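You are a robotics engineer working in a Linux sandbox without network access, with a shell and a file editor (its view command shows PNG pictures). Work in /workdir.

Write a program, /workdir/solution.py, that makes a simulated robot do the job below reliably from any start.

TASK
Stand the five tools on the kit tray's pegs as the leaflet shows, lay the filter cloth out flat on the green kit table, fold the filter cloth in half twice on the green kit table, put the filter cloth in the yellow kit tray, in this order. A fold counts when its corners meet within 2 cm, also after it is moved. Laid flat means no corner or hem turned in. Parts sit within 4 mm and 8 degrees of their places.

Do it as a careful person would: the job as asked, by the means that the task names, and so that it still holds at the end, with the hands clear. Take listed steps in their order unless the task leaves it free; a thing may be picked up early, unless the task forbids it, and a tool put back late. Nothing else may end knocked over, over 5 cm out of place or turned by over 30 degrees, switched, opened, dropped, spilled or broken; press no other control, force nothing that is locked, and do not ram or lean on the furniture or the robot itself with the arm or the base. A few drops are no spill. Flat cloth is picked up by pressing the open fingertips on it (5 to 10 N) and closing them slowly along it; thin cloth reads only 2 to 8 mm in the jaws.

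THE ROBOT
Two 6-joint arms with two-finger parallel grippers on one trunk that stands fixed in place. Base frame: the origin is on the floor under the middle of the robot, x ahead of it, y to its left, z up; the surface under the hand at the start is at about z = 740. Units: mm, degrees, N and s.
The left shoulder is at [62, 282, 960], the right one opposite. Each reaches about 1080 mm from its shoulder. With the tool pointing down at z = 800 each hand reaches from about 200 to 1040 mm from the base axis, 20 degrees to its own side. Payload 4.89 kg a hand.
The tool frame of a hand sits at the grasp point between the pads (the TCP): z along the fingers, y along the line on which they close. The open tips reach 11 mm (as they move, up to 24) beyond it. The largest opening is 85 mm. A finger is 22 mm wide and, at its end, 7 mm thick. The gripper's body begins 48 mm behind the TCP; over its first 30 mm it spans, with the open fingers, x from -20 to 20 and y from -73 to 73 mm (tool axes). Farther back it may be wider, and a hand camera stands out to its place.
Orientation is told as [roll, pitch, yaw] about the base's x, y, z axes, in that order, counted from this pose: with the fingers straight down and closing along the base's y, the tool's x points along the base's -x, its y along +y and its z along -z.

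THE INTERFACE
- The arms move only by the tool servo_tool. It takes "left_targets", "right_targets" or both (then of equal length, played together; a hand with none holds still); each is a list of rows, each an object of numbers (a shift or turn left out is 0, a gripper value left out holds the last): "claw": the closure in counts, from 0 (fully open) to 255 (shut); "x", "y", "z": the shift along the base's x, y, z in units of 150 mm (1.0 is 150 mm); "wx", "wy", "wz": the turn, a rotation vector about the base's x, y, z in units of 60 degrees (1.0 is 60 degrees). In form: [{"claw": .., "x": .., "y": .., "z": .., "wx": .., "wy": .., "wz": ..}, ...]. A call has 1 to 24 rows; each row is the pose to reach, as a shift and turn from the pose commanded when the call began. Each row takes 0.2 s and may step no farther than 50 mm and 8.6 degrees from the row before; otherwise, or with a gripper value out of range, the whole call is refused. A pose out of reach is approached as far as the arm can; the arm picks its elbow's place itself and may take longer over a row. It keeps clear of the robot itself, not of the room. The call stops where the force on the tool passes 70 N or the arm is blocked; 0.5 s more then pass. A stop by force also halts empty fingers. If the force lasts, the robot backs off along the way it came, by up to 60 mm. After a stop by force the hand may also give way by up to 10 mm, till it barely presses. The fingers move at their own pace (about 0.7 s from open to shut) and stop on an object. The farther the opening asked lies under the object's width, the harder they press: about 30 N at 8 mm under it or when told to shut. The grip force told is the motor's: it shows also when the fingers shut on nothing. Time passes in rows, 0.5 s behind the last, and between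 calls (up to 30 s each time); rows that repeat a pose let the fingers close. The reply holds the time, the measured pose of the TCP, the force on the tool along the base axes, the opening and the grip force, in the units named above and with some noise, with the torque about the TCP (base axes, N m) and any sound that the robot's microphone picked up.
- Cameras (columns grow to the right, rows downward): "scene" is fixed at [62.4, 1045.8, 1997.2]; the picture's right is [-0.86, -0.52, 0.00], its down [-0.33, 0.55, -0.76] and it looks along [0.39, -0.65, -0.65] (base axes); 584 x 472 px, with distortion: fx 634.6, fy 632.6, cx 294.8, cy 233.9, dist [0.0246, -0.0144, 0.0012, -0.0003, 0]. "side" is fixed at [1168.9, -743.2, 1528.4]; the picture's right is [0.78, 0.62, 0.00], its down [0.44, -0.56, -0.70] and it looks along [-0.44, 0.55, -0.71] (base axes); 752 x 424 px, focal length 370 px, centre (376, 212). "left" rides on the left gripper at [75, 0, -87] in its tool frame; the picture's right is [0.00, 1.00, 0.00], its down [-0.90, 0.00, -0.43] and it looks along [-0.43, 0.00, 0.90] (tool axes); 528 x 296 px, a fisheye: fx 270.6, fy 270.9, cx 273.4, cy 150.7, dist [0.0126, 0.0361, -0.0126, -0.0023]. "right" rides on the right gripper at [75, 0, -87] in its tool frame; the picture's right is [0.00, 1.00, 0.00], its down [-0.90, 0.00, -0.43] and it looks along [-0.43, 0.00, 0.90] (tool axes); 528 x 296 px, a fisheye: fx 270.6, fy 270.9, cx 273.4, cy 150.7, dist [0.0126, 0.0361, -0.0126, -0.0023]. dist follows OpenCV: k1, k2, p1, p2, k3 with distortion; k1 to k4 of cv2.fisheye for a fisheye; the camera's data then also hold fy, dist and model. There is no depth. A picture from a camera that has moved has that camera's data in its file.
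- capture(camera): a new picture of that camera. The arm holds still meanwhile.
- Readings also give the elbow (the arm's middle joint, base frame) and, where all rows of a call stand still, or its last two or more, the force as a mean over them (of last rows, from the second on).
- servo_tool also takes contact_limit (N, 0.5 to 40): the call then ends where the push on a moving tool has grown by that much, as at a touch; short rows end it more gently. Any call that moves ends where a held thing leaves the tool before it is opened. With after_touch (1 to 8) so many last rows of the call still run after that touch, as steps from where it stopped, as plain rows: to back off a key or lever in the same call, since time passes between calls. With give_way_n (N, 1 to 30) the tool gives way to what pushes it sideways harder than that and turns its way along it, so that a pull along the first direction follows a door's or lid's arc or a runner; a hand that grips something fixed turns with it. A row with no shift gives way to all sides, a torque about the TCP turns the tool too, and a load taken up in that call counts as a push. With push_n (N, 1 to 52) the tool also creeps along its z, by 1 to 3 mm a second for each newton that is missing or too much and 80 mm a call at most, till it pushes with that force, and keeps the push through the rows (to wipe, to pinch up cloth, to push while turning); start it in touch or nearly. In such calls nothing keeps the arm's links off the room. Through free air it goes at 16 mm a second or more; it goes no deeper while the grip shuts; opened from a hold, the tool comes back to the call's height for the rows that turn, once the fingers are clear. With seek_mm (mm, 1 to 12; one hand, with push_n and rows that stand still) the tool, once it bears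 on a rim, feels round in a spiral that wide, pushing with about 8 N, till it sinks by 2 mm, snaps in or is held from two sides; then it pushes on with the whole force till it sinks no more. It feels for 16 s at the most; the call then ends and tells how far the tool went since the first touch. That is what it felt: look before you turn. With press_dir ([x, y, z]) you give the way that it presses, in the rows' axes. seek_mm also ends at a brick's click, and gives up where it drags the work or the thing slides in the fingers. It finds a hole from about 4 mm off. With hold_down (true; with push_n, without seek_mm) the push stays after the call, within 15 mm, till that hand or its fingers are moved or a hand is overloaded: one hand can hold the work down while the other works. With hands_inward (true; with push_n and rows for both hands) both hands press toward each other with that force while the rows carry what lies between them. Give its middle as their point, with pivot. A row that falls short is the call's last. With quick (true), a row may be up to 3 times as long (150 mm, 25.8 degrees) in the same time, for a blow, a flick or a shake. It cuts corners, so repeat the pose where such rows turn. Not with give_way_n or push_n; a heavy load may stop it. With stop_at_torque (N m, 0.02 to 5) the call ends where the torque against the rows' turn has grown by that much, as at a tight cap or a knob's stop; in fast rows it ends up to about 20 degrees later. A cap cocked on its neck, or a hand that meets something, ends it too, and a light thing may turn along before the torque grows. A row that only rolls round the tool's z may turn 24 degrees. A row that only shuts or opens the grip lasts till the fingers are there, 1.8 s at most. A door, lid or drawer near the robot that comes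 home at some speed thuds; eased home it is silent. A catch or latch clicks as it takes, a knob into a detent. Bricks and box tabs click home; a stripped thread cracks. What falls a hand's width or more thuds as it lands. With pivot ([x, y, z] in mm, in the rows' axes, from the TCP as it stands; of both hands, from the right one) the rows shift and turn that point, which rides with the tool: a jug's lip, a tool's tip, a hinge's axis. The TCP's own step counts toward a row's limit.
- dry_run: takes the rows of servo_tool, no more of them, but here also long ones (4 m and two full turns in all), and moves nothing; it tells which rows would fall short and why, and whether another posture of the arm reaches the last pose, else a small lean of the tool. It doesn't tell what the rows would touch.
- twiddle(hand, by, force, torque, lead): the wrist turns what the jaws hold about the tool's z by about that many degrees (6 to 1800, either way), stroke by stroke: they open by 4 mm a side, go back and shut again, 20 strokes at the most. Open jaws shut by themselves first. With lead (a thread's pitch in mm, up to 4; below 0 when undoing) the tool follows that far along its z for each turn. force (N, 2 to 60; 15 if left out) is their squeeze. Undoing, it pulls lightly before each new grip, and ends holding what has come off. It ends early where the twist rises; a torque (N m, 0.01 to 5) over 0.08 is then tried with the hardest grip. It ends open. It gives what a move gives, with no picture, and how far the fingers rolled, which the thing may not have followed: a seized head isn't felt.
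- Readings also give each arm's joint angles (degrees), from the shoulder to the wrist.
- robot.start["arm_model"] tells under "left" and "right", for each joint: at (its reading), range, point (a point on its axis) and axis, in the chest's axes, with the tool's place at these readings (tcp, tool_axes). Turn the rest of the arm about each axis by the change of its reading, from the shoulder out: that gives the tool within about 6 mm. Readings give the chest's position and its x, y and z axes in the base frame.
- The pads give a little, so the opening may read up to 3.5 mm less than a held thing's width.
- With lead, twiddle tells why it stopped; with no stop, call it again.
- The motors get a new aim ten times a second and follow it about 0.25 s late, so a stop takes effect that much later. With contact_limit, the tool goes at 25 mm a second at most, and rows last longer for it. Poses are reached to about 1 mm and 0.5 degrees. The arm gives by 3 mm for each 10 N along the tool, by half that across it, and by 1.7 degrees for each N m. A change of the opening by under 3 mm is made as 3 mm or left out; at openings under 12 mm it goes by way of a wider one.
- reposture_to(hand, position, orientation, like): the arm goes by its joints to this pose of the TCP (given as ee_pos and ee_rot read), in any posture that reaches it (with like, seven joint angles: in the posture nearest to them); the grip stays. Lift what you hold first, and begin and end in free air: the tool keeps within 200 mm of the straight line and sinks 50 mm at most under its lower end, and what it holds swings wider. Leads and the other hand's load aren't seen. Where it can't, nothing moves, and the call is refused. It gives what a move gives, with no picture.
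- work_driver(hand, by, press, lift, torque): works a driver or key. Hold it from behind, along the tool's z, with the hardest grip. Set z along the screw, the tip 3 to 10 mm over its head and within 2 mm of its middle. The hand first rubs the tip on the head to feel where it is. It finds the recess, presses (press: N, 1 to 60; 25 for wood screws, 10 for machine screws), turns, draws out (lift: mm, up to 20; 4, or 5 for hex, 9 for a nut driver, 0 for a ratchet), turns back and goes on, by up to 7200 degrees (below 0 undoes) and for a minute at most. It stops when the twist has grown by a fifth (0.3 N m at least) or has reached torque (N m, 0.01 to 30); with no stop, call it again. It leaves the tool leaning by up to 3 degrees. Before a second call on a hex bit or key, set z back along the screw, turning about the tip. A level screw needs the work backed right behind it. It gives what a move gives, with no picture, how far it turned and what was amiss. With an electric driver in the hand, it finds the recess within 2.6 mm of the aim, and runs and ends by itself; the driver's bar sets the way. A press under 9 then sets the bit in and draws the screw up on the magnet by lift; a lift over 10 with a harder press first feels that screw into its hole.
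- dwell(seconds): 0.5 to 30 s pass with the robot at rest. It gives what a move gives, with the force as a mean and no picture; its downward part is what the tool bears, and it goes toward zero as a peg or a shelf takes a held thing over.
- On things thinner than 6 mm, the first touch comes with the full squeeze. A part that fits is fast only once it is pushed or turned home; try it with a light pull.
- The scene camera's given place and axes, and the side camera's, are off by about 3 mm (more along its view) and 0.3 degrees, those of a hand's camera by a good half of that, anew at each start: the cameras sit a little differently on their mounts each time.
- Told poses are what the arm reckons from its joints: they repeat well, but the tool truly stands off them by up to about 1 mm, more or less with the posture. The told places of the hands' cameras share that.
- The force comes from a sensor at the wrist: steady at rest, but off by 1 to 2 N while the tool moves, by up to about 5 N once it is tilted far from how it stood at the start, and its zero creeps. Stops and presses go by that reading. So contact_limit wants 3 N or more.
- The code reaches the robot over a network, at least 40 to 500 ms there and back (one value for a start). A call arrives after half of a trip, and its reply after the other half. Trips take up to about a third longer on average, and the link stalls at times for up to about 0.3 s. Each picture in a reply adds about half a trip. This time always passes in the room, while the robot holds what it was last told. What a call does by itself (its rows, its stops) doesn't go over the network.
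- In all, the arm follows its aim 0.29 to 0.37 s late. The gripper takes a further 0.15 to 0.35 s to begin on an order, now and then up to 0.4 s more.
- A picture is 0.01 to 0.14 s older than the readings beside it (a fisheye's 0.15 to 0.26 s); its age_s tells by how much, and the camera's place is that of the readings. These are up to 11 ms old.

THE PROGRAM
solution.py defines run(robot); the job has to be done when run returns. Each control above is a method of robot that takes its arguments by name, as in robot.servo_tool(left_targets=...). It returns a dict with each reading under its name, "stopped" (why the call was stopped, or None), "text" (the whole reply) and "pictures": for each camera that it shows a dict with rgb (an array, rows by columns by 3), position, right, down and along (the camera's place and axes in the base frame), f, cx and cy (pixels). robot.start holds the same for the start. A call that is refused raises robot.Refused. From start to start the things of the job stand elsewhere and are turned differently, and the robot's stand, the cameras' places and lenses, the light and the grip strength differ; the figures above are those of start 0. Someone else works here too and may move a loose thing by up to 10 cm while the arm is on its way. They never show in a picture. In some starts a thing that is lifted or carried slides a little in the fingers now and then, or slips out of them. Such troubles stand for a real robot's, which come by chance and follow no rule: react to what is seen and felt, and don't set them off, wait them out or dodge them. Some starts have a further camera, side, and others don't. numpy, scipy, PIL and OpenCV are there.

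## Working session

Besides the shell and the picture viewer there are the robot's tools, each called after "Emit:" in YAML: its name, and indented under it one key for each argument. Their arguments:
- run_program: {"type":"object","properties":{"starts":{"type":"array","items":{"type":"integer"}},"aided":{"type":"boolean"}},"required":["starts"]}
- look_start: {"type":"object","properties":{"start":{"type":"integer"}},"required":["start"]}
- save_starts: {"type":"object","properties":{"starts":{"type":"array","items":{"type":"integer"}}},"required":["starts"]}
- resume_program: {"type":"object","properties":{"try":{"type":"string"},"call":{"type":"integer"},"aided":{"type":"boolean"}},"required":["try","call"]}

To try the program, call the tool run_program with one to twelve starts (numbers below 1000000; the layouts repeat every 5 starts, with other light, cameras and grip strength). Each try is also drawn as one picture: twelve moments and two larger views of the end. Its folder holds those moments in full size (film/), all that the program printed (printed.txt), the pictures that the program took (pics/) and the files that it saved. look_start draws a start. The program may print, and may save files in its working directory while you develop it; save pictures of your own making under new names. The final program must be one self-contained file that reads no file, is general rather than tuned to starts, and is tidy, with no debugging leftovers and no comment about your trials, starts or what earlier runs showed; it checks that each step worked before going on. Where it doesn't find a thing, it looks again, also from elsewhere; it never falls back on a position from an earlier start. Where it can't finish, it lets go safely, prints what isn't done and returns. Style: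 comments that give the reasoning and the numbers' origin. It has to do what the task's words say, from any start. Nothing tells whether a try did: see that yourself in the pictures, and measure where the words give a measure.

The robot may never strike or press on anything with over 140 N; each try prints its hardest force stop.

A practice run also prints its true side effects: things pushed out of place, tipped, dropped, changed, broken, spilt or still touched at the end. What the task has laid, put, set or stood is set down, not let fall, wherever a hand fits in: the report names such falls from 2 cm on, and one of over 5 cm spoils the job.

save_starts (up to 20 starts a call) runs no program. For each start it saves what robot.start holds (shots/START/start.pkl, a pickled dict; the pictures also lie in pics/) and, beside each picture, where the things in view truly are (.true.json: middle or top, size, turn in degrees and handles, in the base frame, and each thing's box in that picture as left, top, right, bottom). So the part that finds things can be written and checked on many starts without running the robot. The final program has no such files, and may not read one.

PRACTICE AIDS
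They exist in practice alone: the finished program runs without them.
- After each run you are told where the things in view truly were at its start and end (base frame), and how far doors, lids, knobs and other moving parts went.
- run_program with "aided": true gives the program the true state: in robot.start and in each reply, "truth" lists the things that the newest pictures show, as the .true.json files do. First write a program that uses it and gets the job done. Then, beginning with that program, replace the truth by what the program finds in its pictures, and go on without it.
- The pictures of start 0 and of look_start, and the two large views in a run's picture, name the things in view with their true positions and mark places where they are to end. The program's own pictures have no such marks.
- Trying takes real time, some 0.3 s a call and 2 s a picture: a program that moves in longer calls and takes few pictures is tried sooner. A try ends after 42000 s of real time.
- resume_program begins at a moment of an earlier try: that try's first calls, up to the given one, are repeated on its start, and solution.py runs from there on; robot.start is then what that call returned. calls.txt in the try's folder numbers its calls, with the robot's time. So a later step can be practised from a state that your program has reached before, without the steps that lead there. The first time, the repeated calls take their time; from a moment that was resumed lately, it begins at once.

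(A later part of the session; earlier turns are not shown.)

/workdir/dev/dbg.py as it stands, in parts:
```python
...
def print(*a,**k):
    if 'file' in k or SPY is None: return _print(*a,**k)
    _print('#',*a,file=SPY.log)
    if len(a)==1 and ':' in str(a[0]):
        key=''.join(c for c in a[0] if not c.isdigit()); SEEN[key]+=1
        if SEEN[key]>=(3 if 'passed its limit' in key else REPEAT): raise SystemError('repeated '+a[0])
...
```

View /workdir/tmp/a.png

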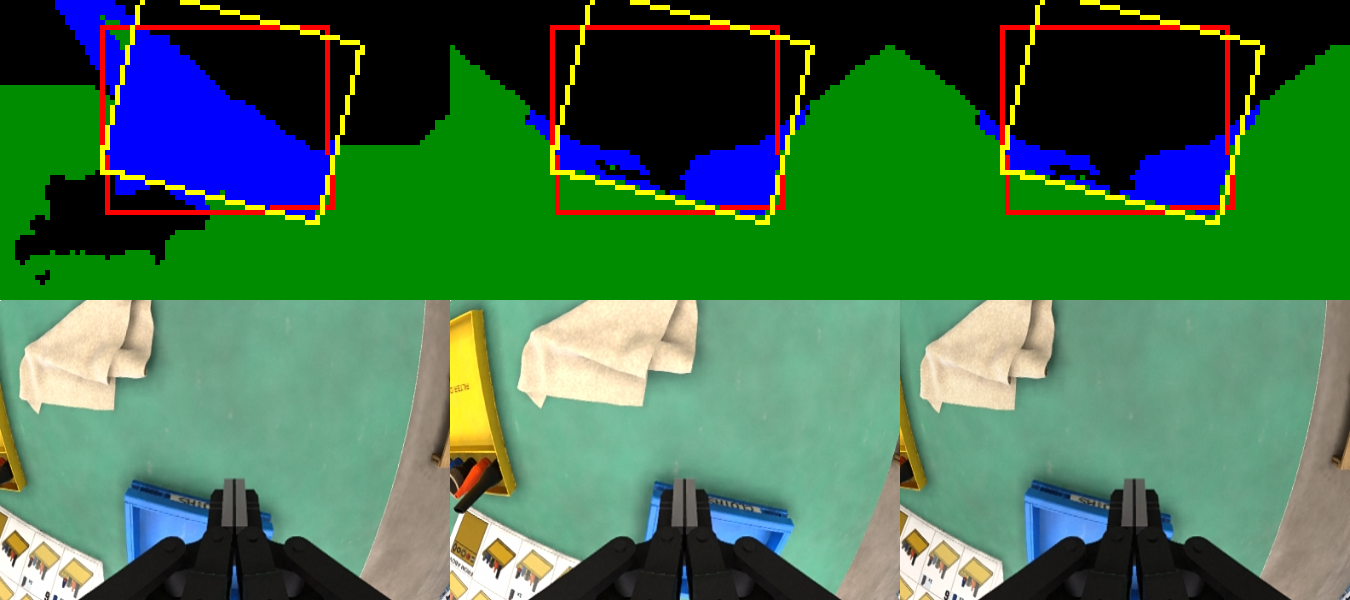

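```bash
cd /workdir; python3 - <<'E'
import re,glob,collections
T=collections.defaultdict(lambda:[0,0])
for f in sorted(glob.glob('runs/0[6-9]*/log.txt')):
    L=[l for l in open(f) if not l.startswith('#')]
    for i,l in enumerate(L):
        if 'press<pinch' in l and ' L ' in l and ' R ' in l and i+1<len(L) and 'lead<lay_open' in L[i+1]:
            g=re.findall(r'g([\d.]+)/(\d+)',l); n=re.findall(r'g([\d.]+)/(\d+)',L[i+1])
            for (a,b),(c,d) in zip(g,n):
                k=('thin' if float(a)<3.3 else 'mid' if float(a)<5 else 'thick','weak' if int(b)<12 else 'firm')
                T[k][0]+=1; T[k][1]+=float(c)<0.7
for k in sorted(T): print(k,T[k])
E
grep -h -A3 "jaws<take_heap" runs/08[6-9]*/log.txt runs/09*/log.txt | grep jaws | cut -c1-120 | head -30; sed -n 1,110p src/20_vision.py
```

```text
('mid', 'firm') [16, 0]
('mid', 'weak') [18, 0]
('thick', 'firm') [14, 0]
('thick', 'weak') [22, 6]
('thin', 'firm') [62, 0]
('thin', 'weak') [8, 0]
114 t248/358 jaws<take_heap L [934.5,237.7,64.1] [0,0,-12] F[0,0,1] g4.9/5
115 t249/366 jaws<take_heap L [934.5,237.7,64.2] [0,0,-12] F[0,0,0] g9.6/0
116 t251/379 jaws<take_heap L [934.3,237.9,64.2] [0,0,-12] F[0,0,1] g3.5/36
378 t886/2693 jaws<take_heap R [806.2,-235.8,63.3] [0,0,14] F[0,0,1] g0.0/28
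379 t888/2694 jaws<take_heap R [806.2,-235.8,63.3] [0,0,14] F[0,0,1] g51.6/0
381 t891/2699 jaws<take_heap R [806.2,-235.7,43.4] [0,0,14] F[1,0,0] g0.0/29
382 t893/2701 jaws<take_heap R [806.2,-235.7,43.4] [0,0,14] F[0,0,0] g51.6/0
113 t249/332 jaws<take_heap L [949.3,217.0,64.5] [0,-2,-13] F[1,-1,1] g9.9/20
139 t300/512 jaws<take_heap L [933.2,207.0,63.7] [0,0,-14] F[0,-1,1] g2.3/7
140 t302/521 jaws<take_heap L [933.2,207.0,63.8] [0,0,-14] F[0,-1,1] g7.3/0
141 t303/530 jaws<take_heap L [933.2,207.0,63.9] [0,0,-14] F[0,-1,1] g2.3/16
115 t304/344 jaws<take_heap L [926.3,303.9,63.3] [0,0,-8] F[0,0,0] g2.4/12
116 t306/352 jaws<take_heap L [926.3,303.9,63.3] [0,0,-8] F[0,1,0] g6.8/0
117 t308/360 jaws<take_heap L [926.3,303.9,63.3] [0,0,-8] F[0,1,0] g2.4/29
112 t274/325 jaws<take_heap L [931.0,235.8,64.2] [0,0,-12] F[0,0,0] g4.4/8
113 t275/333 jaws<take_heap L [931.0,235.8,64.3] [0,0,-12] F[-1,0,0] g9.2/0
114 t278/343 jaws<take_heap L [931.0,235.8,64.3] [0,0,-12] F[0,0,1] g3.6/39
151 t375/604 jaws<take_heap L [684.5,-57.8,64.0] [0,0,-37] F[0,0,0] g0.0/28
152 t377/606 jaws<take_heap L [684.5,-57.8,64.0] [0,0,-37] F[0,0,0] g52.4/0
154 t381/615 jaws<take_heap L [684.4,-58.3,44.1] [0,0,-37] F[0,0,1] g0.0/30
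155 t383/620 jaws<take_heap L [684.5,-58.3,44.1] [0,0,-37] F[0,0,0] g52.0/0
454 t1146/2579 jaws<take_heap R [713.5,-407.1,64.4] [0,0,1] F[0,-1,0] g0.0/29
455 t1148/2581 jaws<take_heap R [713.5,-407.1,64.4] [0,0,1] F[0,-1,0] g52.4/0
457 t1152/2583 jaws<take_heap R [713.4,-406.9,44.5] [0,0,1] F[0,-1,1] g0.0/30
458 t1154/2585 jaws<take_heap R [713.4,-406.9,44.5] [0,0,1] F[0,-1,1] g52.4/0
618 t1557/3593 jaws<take_heap L [721.7,72.1,63.1] [0,0,-28] F[0,0,0] g0.0/31
619 t1559/3594 jaws<take_heap L [721.7,72.1,63.1] [0,0,-28] F[-1,0,0] g51.6/0
621 t1563/3601 jaws<take_heap L [721.8,72.3,43.1] [0,0,-28] F[0,0,0] g0.0/31
622 t1565/3604 jaws<take_heap L [721.8,72.3,43.1] [0,0,-28] F[0,0,0] g51.6/0
135 t274/343 jaws<take_heap L [920.4,298.2,63.4] [0,0,-8] F[0,1,0] g2.4/35

# --------------------------------------------------------------------------
# Seeing: only the hand cameras are used, since the others stand anywhere.
# --------------------------------------------------------------------------
HIDDEN, GREEN, BLUE, ORANGE, YELLOW, DARK, GREY, BEIGE = range(8)
TABLE_RGB = np.array([92.0, 162.0, 132.0])


class Picture:
    """A hand camera's picture, with the camera's model and a colour class for each pixel."""

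    def __init__(self, data, gap, mount_error=np.zeros(6)):
        self.rgb = np.ascontiguousarray(data["rgb"], dtype=np.uint8)
        self.told_origin = np.array(data["position"], float)
        self.told_axes = np.array([data["right"], data["down"], data["along"]], float)
        self.focal = np.array([data["f"], data.get("fy", data["f"])], float)
        self.centre = np.array([data["cx"], data["cy"]], float)
        # The lens as a table: a ray's angle off the axis against its radius in the picture.
        self.angles = np.linspace(0.0, 1.45, 400)
        k = np.array(data.get("dist", np.zeros(5)), float)
        if data.get("model") == "fisheye":
            self.radii = self.angles * np.polyval([k[3], k[2], k[1], k[0], 1.0], self.angles ** 2)
        else:
            flat = np.tan(self.angles)
            self.radii = np.maximum.accumulate(flat * np.polyval([k[-1], k[1], k[0], 1.0], flat ** 2))
        self.remount(mount_error)
        self.tint = self._balanced()
        self.classes = self._classified(gap)

    def remount(self, error):
        """Correct the told pose by a shift (mm) and a turn (degrees) in the camera's own axes."""
        self.origin = self.told_origin + error[:3] @ self.told_axes
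        self.axes = Rotation.from_rotvec(error[3:], degrees=True).as_matrix() @ self.told_axes

    def _pixels(self, local):
        side = np.maximum(np.hypot(local[..., 0], local[..., 1]), 1e-9)
        radius = np.interp(np.arctan2(side, local[..., 2]), self.angles, self.radii)
        return local[..., :2] * (radius / side)[..., None] * self.focal + self.centre

    def project(self, points):
        """Pixels of base-frame points; those beside or behind the camera land outside the picture."""
        return self._pixels((np.asarray(points, float) - self.origin) @ self.axes.T)

    def rays(self, pixels):
        flat = (np.asarray(pixels, float) - self.centre) / self.focal
        radius = np.maximum(np.linalg.norm(flat, axis=-1), 1e-9)
        angle = np.interp(radius, self.radii, self.angles)
        return np.concatenate([flat * (np.sin(angle) / radius)[..., None], np.cos(angle)[..., None]], -1) @ self.axes

    def on_level(self, pixels, height):
        """Where the rays through these pixels meet the level so high over the table."""
        rays = self.rays(pixels)
        length = (TABLE_Z + height - self.origin[2]) / np.minimum(rays[..., 2], -1e-3)
        return (self.origin + rays * length[..., None])[..., :2]

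    def sample(self, image, points, smooth=False):
        """The image's values at a grid of base-frame points; 0 outside the picture."""
        return cv2.remap(image, self.project(points).astype(np.float32), None,
                         cv2.INTER_LINEAR if smooth else cv2.INTER_NEAREST)

    def _balanced(self):
        """Exposure and colour cast are taken out by scaling the table top to its usual green."""
        soft = cv2.GaussianBlur(self.rgb.astype(np.float32), (0, 0), 0.7)
        r, g, b = np.moveaxis(soft, -1, 0)
        table = (g > 1.25 * r) & (g > 1.03 * b) & (b > 1.05 * r) & (g > 50)
        if table.sum() < 1500:
            return soft
        lit = table & (g >= np.median(g[table]))
        gain = TABLE_RGB / np.median(soft[lit], axis=0)
        # Cameras also differ in saturation, which is no cast: the cast is put right only in part.
        return soft * (gain[1] * np.clip(gain / gain[1], 0.88, 1.14) ** 0.5).astype(np.float32)

    def _classified(self, gap):
        r, g, b = np.moveaxis(self.tint, -1, 0)
        classes = np.where((r > 1.04 * b) | (g > 175), BEIGE, GREY).astype(np.uint8)
        classes[(b < 0.5 * g) & (r > 0.9 * g)] = YELLOW
        classes[(g > 1.22 * r) & (g > 0.95 * b)] = GREEN
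        classes[(self.tint.max(axis=-1) < 50) | ((self.tint.max(axis=-1) < 74) & (g - r < 25))] = DARK
        classes[(r > 1.55 * g + 8) & (r > b)] = ORANGE
        classes[(b > 1.12 * g + 8) & (b > 1.45 * r + 8)] = BLUE
        # The fingers: pad, its bracket and the link down to the body, as (x, from y, to y, z).
        tip = tip_reach(gap)
        half = gap / 2
        levels = [(13, half - 2.5, half + 10.5, tip + 2), (14, half - 2.5, half + 18, tip - 18),
                  (15, half - 2.5, half + 22, tip - 38), (20, half - 2, half + 33, tip - 47), (20, 8, half / 2 + 50, -52)]
        for sign, pair in itertools.product((1, -1), zip(levels, levels[1:])):
            corners = np.array([(sx * x, sign * y, z) for x, *ys, z in pair for y in ys for sx in (1, -1)])
            pixels = self._pixels((corners - CAMERA_IN_TOOL) @ CAMERA_AXES.T)
            cv2.fillConvexPoly(classes, cv2.convexHull(np.round(pixels).astype(np.int32)), HIDDEN)
        return classes

    def shows(self, solid):
        """The share of a solid that is in sight."""
        return np.mean(self.sample(self.classes, solid) != HIDDEN)

    def without(self, solid, colours):
        """A copy in which a solid counts as hiding what is behind it, except where these colours show."""
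        outline = cv2.convexHull(np.round(self.project(solid).reshape(-1, 2)).astype(np.int32))
        covered = cv2.dilate(cv2.fillConvexPoly(np.zeros_like(self.classes), outline, 1), np.ones((5, 5))) > 0
        other = copy.copy(self)
        other.classes = np.where(covered & ~np.isin(self.classes, colours), HIDDEN, self.classes).astype(np.uint8)
        return other


def loft(*levels):
    """A solid as rings of points, from (height, half length, half width, corner radius) levels."""
    angle = np.radians(np.concatenate([np.linspace(0.01, 89.99, 6) + 90 * i for i in range(4)]))
    way = np.stack([np.cos(angle), np.sin(angle)], -1)
    return np.array([np.c_[np.sign(way) * [a - r, b - r] + way * r, np.full(len(way), z)] for z, a, b, r in levels])
```

```bash
cd /workdir; wc -l src/*.py; cat dev/whole.sh; cat src/30_world.py
```

```text
   292 src/10_base.py
   228 src/20_vision.py
   411 src/30_world.py
   404 src/40_tools.py
   134 src/45_outline.py
   292 src/50_cloth.py
   497 src/55_clothwork.py
    38 src/60_run.py
  2296 total
#!/bin/bash
/workdir/dev/mk.sh <<E
LIMIT=${1:-3600}; REPEAT=${2:-4}
_run=run
def run(robot):
    _run(spy(robot))
E

# --------------------------------------------------------------------------
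# The bench: what stands where, and how the hands get about without touching it.
# --------------------------------------------------------------------------
# The tray's own x points from the cloth's compartment to the pegs; measured from close pictures.
PEGS = np.array([(113.0, y) for y in (100.0, 55.7, 2.0, -51.4, -97.3)])
PEG_TOP, TRAY_FLOOR, TRAY_WALL = 25.5, 4.0, 30.0
COMPARTMENT = np.array([-43.0, 0.0])
BIN_RIM = 16.0
# The green mat ends this far short of the table's edge.
RIM = 4.0
# Places from which the hands look over the table (TCP x, y, height), nearest first.
LOOKOUTS = [{"left": (730, 200, 290), "right": (730, -420, 290)},
            {"left": (770, 380, 270), "right": (700, -90, 270)},
            {"left": (690, 40, 250), "right": (770, -560, 270)}]
PARKED = {"left": (above((580, 460), 250), facing(0)), "right": (above((600, -520), 250), facing(0))}
# All of the table top that the arms can reach, as a grid.
GRID_STEP = 6.0
GRID = np.stack(np.meshgrid(np.arange(480, 1200, GRID_STEP), np.arange(-860, 660, GRID_STEP), indexing="ij"), -1)


def level(points, height):
    """Points of the table top, raised to a height."""
    points = np.asarray(points, float)
    return np.concatenate([points, np.full(points.shape[:-1] + (1,), TABLE_Z + height)], -1)


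def from_frame(place, points):
    ahead = heading(place[2])
    return np.asarray(place[:2]) + np.asarray(points) @ np.array([ahead, left_of(ahead)])


def box_distance(place, half, points):
    """Distance of points from a rectangle on the table, or a disc if `half` is one number; negative inside."""
    if np.ndim(half) == 0:
        return np.linalg.norm(points - np.asarray(place[:2]), axis=-1) - half
    ahead = heading(place[2])
    beyond = np.abs((points - np.asarray(place[:2])) @ np.array([ahead, left_of(ahead)]).T) - half
    return np.linalg.norm(np.maximum(beyond, 0.0), axis=-1) + np.minimum(beyond.max(axis=-1), 0.0)


def clearance(obstacles, centres, radii):
    """The least distance between spheres and upright boxes (place, half size, height)."""
    least = 1000.0
    for place, half, height in obstacles:
        aside = box_distance(place, half, centres[:, :2])
        over = centres[:, 2] - TABLE_Z - height
        apart = np.hypot(np.maximum(aside, 0), np.maximum(over, 0)) + np.minimum(np.maximum(aside, over), 0)
        least = min(least, float((apart - radii).min()))
    return least


def find_peg(picture, guess, reach=9.0):
    """The middle of the peg top near a guess, or None.  The top is a bright disc, 27 mm wide."""
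    span = np.arange(-reach - 20, reach + 20.1, 0.5)
    patch = np.asarray(guess) + np.stack(np.meshgrid(span, span, indexing="ij"), -1)
    light = picture.sample(np.ascontiguousarray(picture.tint[..., 1]), level(patch, PEG_TOP), smooth=True)
    yellow = picture.sample(picture.classes, level(patch, PEG_TOP)) == YELLOW
    radius = np.hypot(*np.meshgrid(*[np.arange(-18, 18.1, 0.5)] * 2))
    disc, ring = radius < 13, (radius > 15) & (radius < 18)
    contrast = cv2.filter2D(np.log(light + 20), -1, disc / disc.sum() - ring / ring.sum())
    contrast[cv2.filter2D(yellow.astype(np.float32), -1, (radius < 15) / (radius < 15).sum()) < 0.97] = 0
    contrast[np.linalg.norm(patch - guess, axis=-1) > reach] = 0
    peak = np.unravel_index(contrast.argmax(), contrast.shape)
    if contrast[peak] < 0.1:
        return None
    # Along each ray the top ends where it first gets a tenth darker; a circle is fitted to these ends.
    ways = np.array([heading(a) for a in range(0, 360, 6)])
    radii = np.arange(8, 19, 0.2)
    rays = ndimage.map_coordinates(light, np.moveaxis(peak + 2 * ways[:, None] * radii[:, None], -1, 0), order=1)
    darker = rays < 0.9 * np.median(rays[:, :8])
    ends = (ways * radii[darker.argmax(axis=1)][:, None])[darker.any(axis=1)]
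    if len(ends) < 30:
        return None
    circle = optimize.least_squares(lambda c: np.linalg.norm(ends - c[:2], axis=1) - c[2], [0, 0, 13.5],
                                    loss="soft_l1", f_scale=0.5)
    good = 11.5 < circle.x[2] < 16 and np.median(np.abs(circle.fun)) < 0.8
    return patch[peak] + circle.x[:2] if good else None


class Bench:
    """What is known of the table and the things on it."""

    def __init__(self, rig):
        self.rig = rig
        self.tools = make_tools()
        self.tray = Thing("kit tray", loft((0, 157, 127, 2), (TRAY_WALL, 157, 127, 2)), [YELLOW], [([YELLOW], 0.3)])
        self.bin = Thing("cloth bin", loft((0, 110, 135, 2), (45, 110, 135, 2)), [BLUE], [([BLUE], 0.2)])
        self.front, self.fronts_seen = None, []
        self.top = None
        self.green = np.zeros(GRID.shape[:2], bool)
        self.heap = None
        self.gauged = False

    # ---- getting about ----

    def obstacles(self, but=None):
        boxes = [] if self.heap is None else [self.heap]
        for thing in [self.tray, self.bin, *self.tools]:
            if thing is but or thing.place is None:
                continue
            if thing not in self.tools:
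                for side in np.array([(1, 0), (-1, 0), (0, 1), (0, -1)]):
                    wall = np.r_[from_frame(thing.place, side * (thing.half - 3)), thing.place[2]]
                    boxes.append((wall, np.where(side, 3.0, thing.half), thing.height))
                if thing is self.tray:
                    row = np.r_[from_frame(thing.place, (PEGS[0, 0], 0)), thing.place[2]]
                    boxes.append((row, thing.half - (PEGS[0, 0], 0), PEG_TOP))
            elif len(thing.place) == 3:
                boxes.append((thing.place, thing.half[0] if thing.round else thing.half, thing.height + TRAY_FLOOR))
            else:
                middle = from_frame(thing.place, [thing.height / 2, 0])
                boxes.append((np.r_[middle, thing.place[2]], np.array([thing.height / 2, thing.half[0]]), 56.0))
        return boxes

    def room(self, points, but=None):
        """How far points of the table top are from the nearest thing."""
        boxes = [(box.place, box.half, 0) for box in (self.tray, self.bin) if box.place is not None]
        return np.min([box_distance(place, half, np.asarray(points)) for place, half, _ in boxes + self.obstacles(but)], axis=0)

    def route(self, hand, pos, rot, lowest=0.0):
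        """Waypoints to a pose: up, across at the lowest height that clears everything, and down."""
        start, turned = self.rig.aim[hand]
        pos = np.asarray(pos, float)
        middle = (start + pos) / 2
        # The wrist must not roll through its end stop, which lies opposite the arm's own bearing.
        rolls = [wrap(bearing(tool_axes(r)[:, 1]) - 90 - outward(hand, p) - 10 * SIDE[hand])
                 for p, r in ((start, turned), (pos, rot))]
        if abs(rolls[0] - rolls[1]) > 150:
            halfway = facing(outward(hand, middle) + 10 * SIDE[hand] + np.mean(rolls))
        else:
            halfway = between((start, turned), (pos, rot), 0.5)[1]
        obstacles, gap = self.obstacles(), self.rig.gap(hand)
        for height in np.arange(max(lowest, 70.0), max(lowest, 190.0) + 1, 20.0):
            way = [(above(p, max(p[2] - TABLE_Z, height)), r) for p, r in ((start, turned), (middle, halfway), (pos, rot))]
            if all(clearance(obstacles, *hand_spheres(p, r, gap)) > 14 for p, r in poses_along(way)):
                break
        return [(p, within_reach(hand, p, r, 3.0)) for p, r in way] + [(pos, rot)]

    def low_way(self, start, goal, tool):
        """Spots, 24 mm apart, that lead a tool round the other things and keep it off the table's edge."""
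        radius = min(tool.half.max(), 28.0)
        inland = ndimage.distance_transform_edt(self.top) * GRID_STEP
        toll = 1 + np.clip(130 - inland, 0, None) ** 2 / 500 + 500.0 * (GRID[..., 0] > max(start[0], goal[0]) + 60)
        for place, half, height in self.obstacles(but=tool):
            apart = box_distance(place, half, GRID) - radius
            toll += (height / 45) ** 2 * (np.clip(40 - apart, 0, 35) ** 2 / 700 + 8.0 * (apart < 6))
        index = np.arange(toll.size).reshape(toll.shape)
        pairs = [(index[:-1], index[1:]), (index[:, :-1], index[:, 1:]),
                 (index[:-1, :-1], index[1:, 1:]), (index[:-1, 1:], index[1:, :-1])]
        first, second = (np.concatenate([pair[i].ravel() for pair in pairs]) for i in (0, 1))
        cells, toll = GRID.reshape(-1, 2), toll.ravel()
        cost = np.linalg.norm(cells[first] - cells[second], axis=1) * (toll[first] + toll[second])
        here, there = (np.linalg.norm(cells - p[:2], axis=1).argmin() for p in (start, goal))
        graph = sparse.coo_matrix((cost, (first, second)), shape=(len(cells), len(cells)))
        _, onward = csgraph.dijkstra(graph, directed=False, indices=there, return_predecessors=True)
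        way = [here]
        while way[-1] != there:
            way.append(onward[way[-1]])
        line = ndimage.uniform_filter1d(np.vstack([start[:2], start[:2], cells[way[1:-1]], goal, goal]), 3, axis=0)
        run = np.r_[0.0, np.linalg.norm(np.diff(line, axis=0), axis=1).cumsum()]
        marks = np.linspace(0.0, run[-1], 2 + int(run[-1] / 24))
        return np.stack([np.interp(marks, run, column) for column in line.T], -1)

    def travel(self, goals, gap=None, lowest=0.0):
        """Take empty hands to poses."""
        goals = {hand: goal for hand, goal in goals.items()
                 if dist(goal[0], self.rig.aim[hand][0]) > 0.3 or (goal[1] * self.rig.aim[hand][1].inv()).magnitude() > 0.01}
        routes = {hand: self.route(hand, *goal, lowest) for hand, goal in goals.items()}
        if len(routes) == 2 and self.rig.closest(routes) < 20:
            in_turn = [{hand: way + way[-1:] * len(way) if hand == first else [self.rig.aim[hand]] * len(way) + way
                        for hand, way in routes.items()} for first in HANDS]
            routes = max(routes, *in_turn, key=lambda paths: round(self.rig.closest(paths)))
        stopped = routes and self.rig.follow(routes, gap=gap)
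        # Fingertips that have only rested on cloth may count as losing a hold, which is no reason to stop.
        if stopped and "left the tool" in stopped:
            stopped = self.rig.follow({hand: self.route(hand, *goal, lowest) for hand, goal in goals.items()}, gap=gap)
        if stopped:
            raise Trouble(stopped)

    def park(self, hand):
        self.travel({hand: PARKED[hand]})

    def travel_alone(self, hand, pos, rot, gap=MAX_GAP, lowest=0.0):
        """Take one hand to a pose and the other out of its way."""
        other = OTHER[hand]
        if dist(self.rig.aim[other][0][:2], pos[:2]) < 300 and dist(self.rig.aim[hand][0][:2], pos[:2]) < 250:
            self.park(other)
        self.travel({hand: (pos, rot), other: PARKED[other]}, gap, lowest)

    # ---- finding things ----

    def look_over(self, count):
        """Pictures of the table from so many lookouts per hand."""
        pictures = []
        for spots in LOOKOUTS[:count]:
            self.travel({hand: (above(spot, spot[2]), facing(0, -10)) for hand, spot in spots.items()}, MAX_GAP, 190)
            pictures += [self.rig.picture(hand) for hand in HANDS]
        return pictures

    def survey(self, count=2):
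        """Find the table's outline, the tray, the bin and the tools afresh."""
        pictures = self.look_over(count)
        seen = np.array([picture.sample(picture.classes, level(GRID, 0)) for picture in pictures])
        self.green |= ndimage.binary_opening((seen == GREEN).any(axis=0), iterations=2)
        labels, _ = ndimage.label(self.green)
        cells = np.argwhere(labels == 1 + np.bincount(labels.ravel(), minlength=2)[1:].argmax())
        if len(cells) < 2000:
            raise Trouble("the green table is not in sight")
        hull = cv2.convexHull(cells[:, ::-1].astype(np.int32))
        self.top = cv2.fillConvexPoly(np.zeros(labels.shape, np.uint8), hull, 1) > 0
        # The mat begins, on average, half a cell before its first cell.
        middle = np.abs(GRID[0, :, 1] + 100) < 300
        self.front = float(np.mean(GRID[self.top.argmax(axis=0)[middle], 0, 0])) - RIM - GRID_STEP / 2
        self.bin.place = self.find_box(self.bin, pictures)
        tray = self.find_box(self.tray, pictures)
        if tray is None:
            raise Trouble("the kit tray is not in sight")
        if tray is not self.tray.place:
            self.tray.place, self.gauged = tray, False
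        for tool in self.tools:
            tool.place = self.find_tool(tool, pictures)
        self.heap = self.find_heap(pictures)
        return pictures

    def find_heap(self, pictures):
        """A box round the heaped cloth: beige that hides the table, nearer to the bin than the leaflet is."""
        seen = np.array([picture.sample(picture.classes, level(GRID, 30.0)) for picture in pictures])
        covered = (seen == BEIGE).any(axis=0) & ~np.isin(seen, [GREEN, BLUE]).any(axis=0) & self.top
        labels, count = ndimage.label(ndimage.binary_opening(covered, iterations=2))
        patches = [cells for cells in (GRID[labels == i + 1] for i in range(count)) if len(cells) > 120]
        if not patches or self.bin.place is None:
            return None
        cells = min(patches, key=lambda cells: dist(cells.mean(axis=0), self.bin.place[:2]))
        middle, size, yaw = cv2.minAreaRect(cells.astype(np.float32))
        return np.r_[middle, yaw], np.array(size) / 2, 90.0

    def find_box(self, box, pictures, keep=0.93):
        """A box covers the cells at which no picture shows the table, neither at its foot nor at its rim."""
        seen = np.array([p.sample(p.classes, level(GRID, h)) for p in pictures for h in (0.0, box.height)])
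        table = (seen == GREEN).any(axis=0)
        coloured = np.isin(seen, box.colours).any(axis=0) & ~table & self.top
        labels, _ = ndimage.label(ndimage.binary_closing(coloured, iterations=2))
        cells = GRID[labels == 1 + np.bincount(labels.ravel(), minlength=2)[1:].argmax()]
        if len(cells) < 300:
            return None
        middle, _, yaw = cv2.minAreaRect(cells.astype(np.float32))
        near = np.linalg.norm(GRID - middle, axis=-1) < 300
        points, votes = GRID[near], (1.0 * coloured - table)[near]

        def score(place):
            return np.clip(0.5 - box_distance(place, box.half, points) / GRID_STEP, 0, 1) @ votes
        place = max((climb(score, [*middle, yaw + turn], [16, 16, 8], 6) for turn in (0, 90)), key=score)
        # A box that is seen only in part fits in more ways than one: it stays where it was if that fits as well.
        if box.place is not None and score(box.place) > keep * score(place):
            return box.place
        return np.r_[place[:2], wrap(place[2], 180)]

    def candidates(self, tool, pictures, heights):
        """Patches of the table over which, at these heights, the pictures show only the tool's colours."""
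        seen = np.array([picture.sample(picture.classes, level(GRID, h)) for picture in pictures for h in heights])
        # One cell's leeway, as the cameras are off by a few mm and the crevice tool is thin.
        fitting = ndimage.binary_dilation(np.isin(seen, tool.colours), np.ones((1, 3, 3))).sum(axis=0)
        likely = (fitting >= 0.8 * (seen != HIDDEN).sum(axis=0)) & np.isin(seen, tool.marks[0][0]).any(axis=0)
        likely &= self.top & (np.linalg.norm(np.abs(GRID) - ARM_BASE[:2], axis=-1) < 1150)
        if BLUE in tool.colours and self.bin.place is not None:
            likely &= box_distance(self.bin.place, self.bin.half, GRID) > 12
        labels, count = ndimage.label(likely)
        patches = [GRID[labels == i + 1] for i in range(count)]
        return sorted((cells for cells in patches if 3 <= len(cells) <= 500), key=len, reverse=True)[:6]

    def floor(self, xy):
        """The height of what a thing stands on there."""
        for box, height in ((self.tray, TRAY_FLOOR), (self.bin, 8.0)):
            if box.place is not None and box_distance(box.place, box.half, np.asarray(xy[:2])) < 0:
                return height
        return 0.0

    def over_bin(self, points):
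        return self.bin.place is not None and box_distance(self.bin.place, self.bin.half, points).min() < -8

    def find_tool(self, tool, pictures):
        """The place, standing or fallen, that explains the pictures best; None if none does."""
        for other in self.tools:
            if other is not tool and other.place is not None:
                solid, colours = other.solid(other.place, self.floor(other.place)), {GREEN, *tool.colours} - {*other.colours}
                pictures = [picture.without(solid, list(colours)) for picture in pictures]

        def tried(guess, rounds):
            floor = self.floor(guess)
            views = sorted((p for p in pictures if p.shows(tool.solid(guess, floor)) > 0.3),
                           key=lambda p: dist(p.origin, above(guess, 0)))[:3]
            place = tool.fit(views, guess, rounds=rounds, floor=floor)
            solid = tool.solid(place, floor)
            # A sliver that peeps out from behind a finger proves nothing.
            shown = max((picture.shows(solid) for picture in views), default=0.0)
            return tool.match(views, solid, tool.marks) * min(shown / 0.7, 1.0), place

        if tool.place is not None:
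            quality, place = tried(tool.place, 5)
            if quality > 0.85:
                return place
        found = [] if tool.place is None else [(quality, place)]
        found += [tried([*cells.mean(axis=0), yaw], 3)
                  for cells in self.candidates(tool, pictures, tool.height * np.array([0.15, 0.45, 0.75]))
                  for yaw in ((0,) if tool.round else (0, 90))]
        quality, place = max(found, key=lambda item: item[0], default=(0.0, None))
        if quality < 0.88:
            for cells in self.candidates(tool, pictures, [18.0]):
                middle = cells.mean(axis=0)
                lengthwise = bearing(np.linalg.svd(cells - middle, full_matrices=False)[2][0])
                for turn in (0, 90, 180, 270) if len(cells) > 25 else ():
                    foot = middle - 0.45 * tool.height * heading(lengthwise + turn)
                    worth, fallen = tried([*foot, lengthwise + turn, 90, 90, 0], 3)
                    found.append((worth - 0.05, fallen))
            quality, place = max(found, key=lambda item: item[0], default=(0.0, None))
        return tried(place, 6)[1] if quality > 0.6 else None

    def gauge_tray(self):
        """Place the tray by its pegs, seen with the wrist at three rolls.

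        The camera's mounting error turns with the wrist and the pegs don't, so both come out.
        """
        in_tray = sum(tool.place is not None and self.floor(tool.place) == TRAY_FLOOR for tool in self.tools)
        height = 190 if in_tray else 120
        for flip in (0, 180):
            place = self.tray.place + [0, 0, flip]
            sights = []
            for roll in (-80, 0, 90):
                pos = above(from_frame(place, PEGS[2]) + 25 * heading(self.tray.place[2] + roll), height)
                self.travel_alone("right", pos, within_reach("right", pos, facing(self.tray.place[2] + roll)))
                picture = self.rig.picture("right")
                for peg in PEGS:
                    found = find_peg(picture, from_frame(place, peg), 14.0)
                    if found is not None:
                        sights.append((picture, picture.project(above(found, PEG_TOP)), peg))
            if len(sights) >= max(len(PEGS) - in_tray, 1):
                break
        else:
            raise Trouble("the pegs are not in sight")
        # How far the tray's yaw and the mounting error may be off; the latter, once found, stays as it is.
        known = self.rig.mount_error["right"]
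        spread = np.r_[2.0, np.repeat([2.0, 0.2], 3) * (0.1 if known.any() else 1.0)]

        def misfit(unknown):
            errors = [(unknown[2:] - np.r_[place[2], known]) / spread]
            for picture, pixel, peg in sights:
                picture.remount(unknown[3:])
                errors.append((picture.on_level(pixel, PEG_TOP) - from_frame(unknown[:3], peg)) / 0.4)
            return np.concatenate(errors)
        solved = optimize.least_squares(misfit, np.r_[place, np.zeros(6)], loss="soft_l1").x
        self.tray.place, self.rig.mount_error["right"] = solved[:3], solved[3:]
        self.gauged = True

    def gauge_box(self, box):
        """Place the tray or the bin anew, by two views from above it."""
        if box.place is None:
            return
        hand, pictures = "left" if box.place[1] > 0 else "right", []
        for aside in (70, -70):
            pos = above((min(box.place[0], 800.0), box.place[1] + aside), 260)
            self.travel_alone(hand, pos, within_reach(hand, pos, facing(0)), gap=0.0)
            pictures.append(self.rig.picture(hand))
        found = self.find_box(box, pictures, keep=0.985)
        box.place = box.place if found is None else found

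    def follow_boxes(self, pictures):
        """Find the tray or the bin again if the table shows where it stood."""
        for box in (self.tray, self.bin):
            if box.place is not None:
                cells = level(GRID[box_distance(box.place, box.half, GRID) < -8][None], 0)
                if np.any([picture.sample(picture.classes, cells) == GREEN for picture in pictures], axis=0).sum() > 25:
                    self.gauge_box(box)

    def gauge_front(self, picture):
        """Place the table's front edge more finely, by a picture from above it."""
        xs, ys = self.front + np.arange(-15, 25, 0.5), picture.origin[1] + np.arange(-200, 201, 5.0)
        seen = picture.sample(picture.classes, level(np.stack(np.meshgrid(xs, ys, indexing="ij"), -1), 0))
        plain = (seen[0] != HIDDEN) & (seen[0] != GREEN) & (seen[-10:] == GREEN).all(axis=0)
        if plain.sum() > 10:
            self.fronts_seen.append(np.median(xs[(seen[:, plain] == GREEN).argmax(axis=0)]) - RIM)
            self.front = float(np.median(self.fronts_seen))

    def slide_bin(self, goal):
        """Slide the empty bin to a place, by the rim that faces the robot; gives whether it is seen there."""
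        rig, box = self.rig, self.bin

        def pose(place, height):
            depth, yaw = box.half[int(abs(wrap(box.place[2], 180)) > 45)], wrap(box.place[2], 90) + place[2] - box.place[2]
            return reaching("left", above(place[:2] - (depth - BIN_RIM / 2) * heading(yaw), box.height + height), facing(yaw - 90))
        for tries_left in (2, 1, 0):
            self.gauge_box(box)
            off = np.r_[goal[:2] - box.place[:2], wrap(goal[2] - box.place[2], 90)]
            print("bin", box.place, off)  # DBG
            there = np.hypot(*off[:2]) < 20 and abs(off[2]) < 10
            if there or not tries_left:
                return there
            self.travel_alone("left", *pose(box.place, 12), gap=BIN_RIM + 40)
            if not rig.move("left", *pose(box.place, -18), contact_limit=TOUCH):
                rig.jaws({"left": BIN_RIM - 8})
                rig.follow({"left": [pose(box.place + share * off, -18) for share in np.linspace(0.2, 1, 5)]}, speed=120)
                rig.jaws({"left": BIN_RIM + 30})
                box.place = box.place + off
            rig.shift("left", 40 * UP)

    def peg(self, tool):
        return from_frame(self.tray.place, PEGS[self.tools.index(tool)])

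    def on_peg(self, tool):
        return tool.place is not None and len(tool.place) == 3 and dist(tool.place[:2], self.peg(tool)) < 16
```

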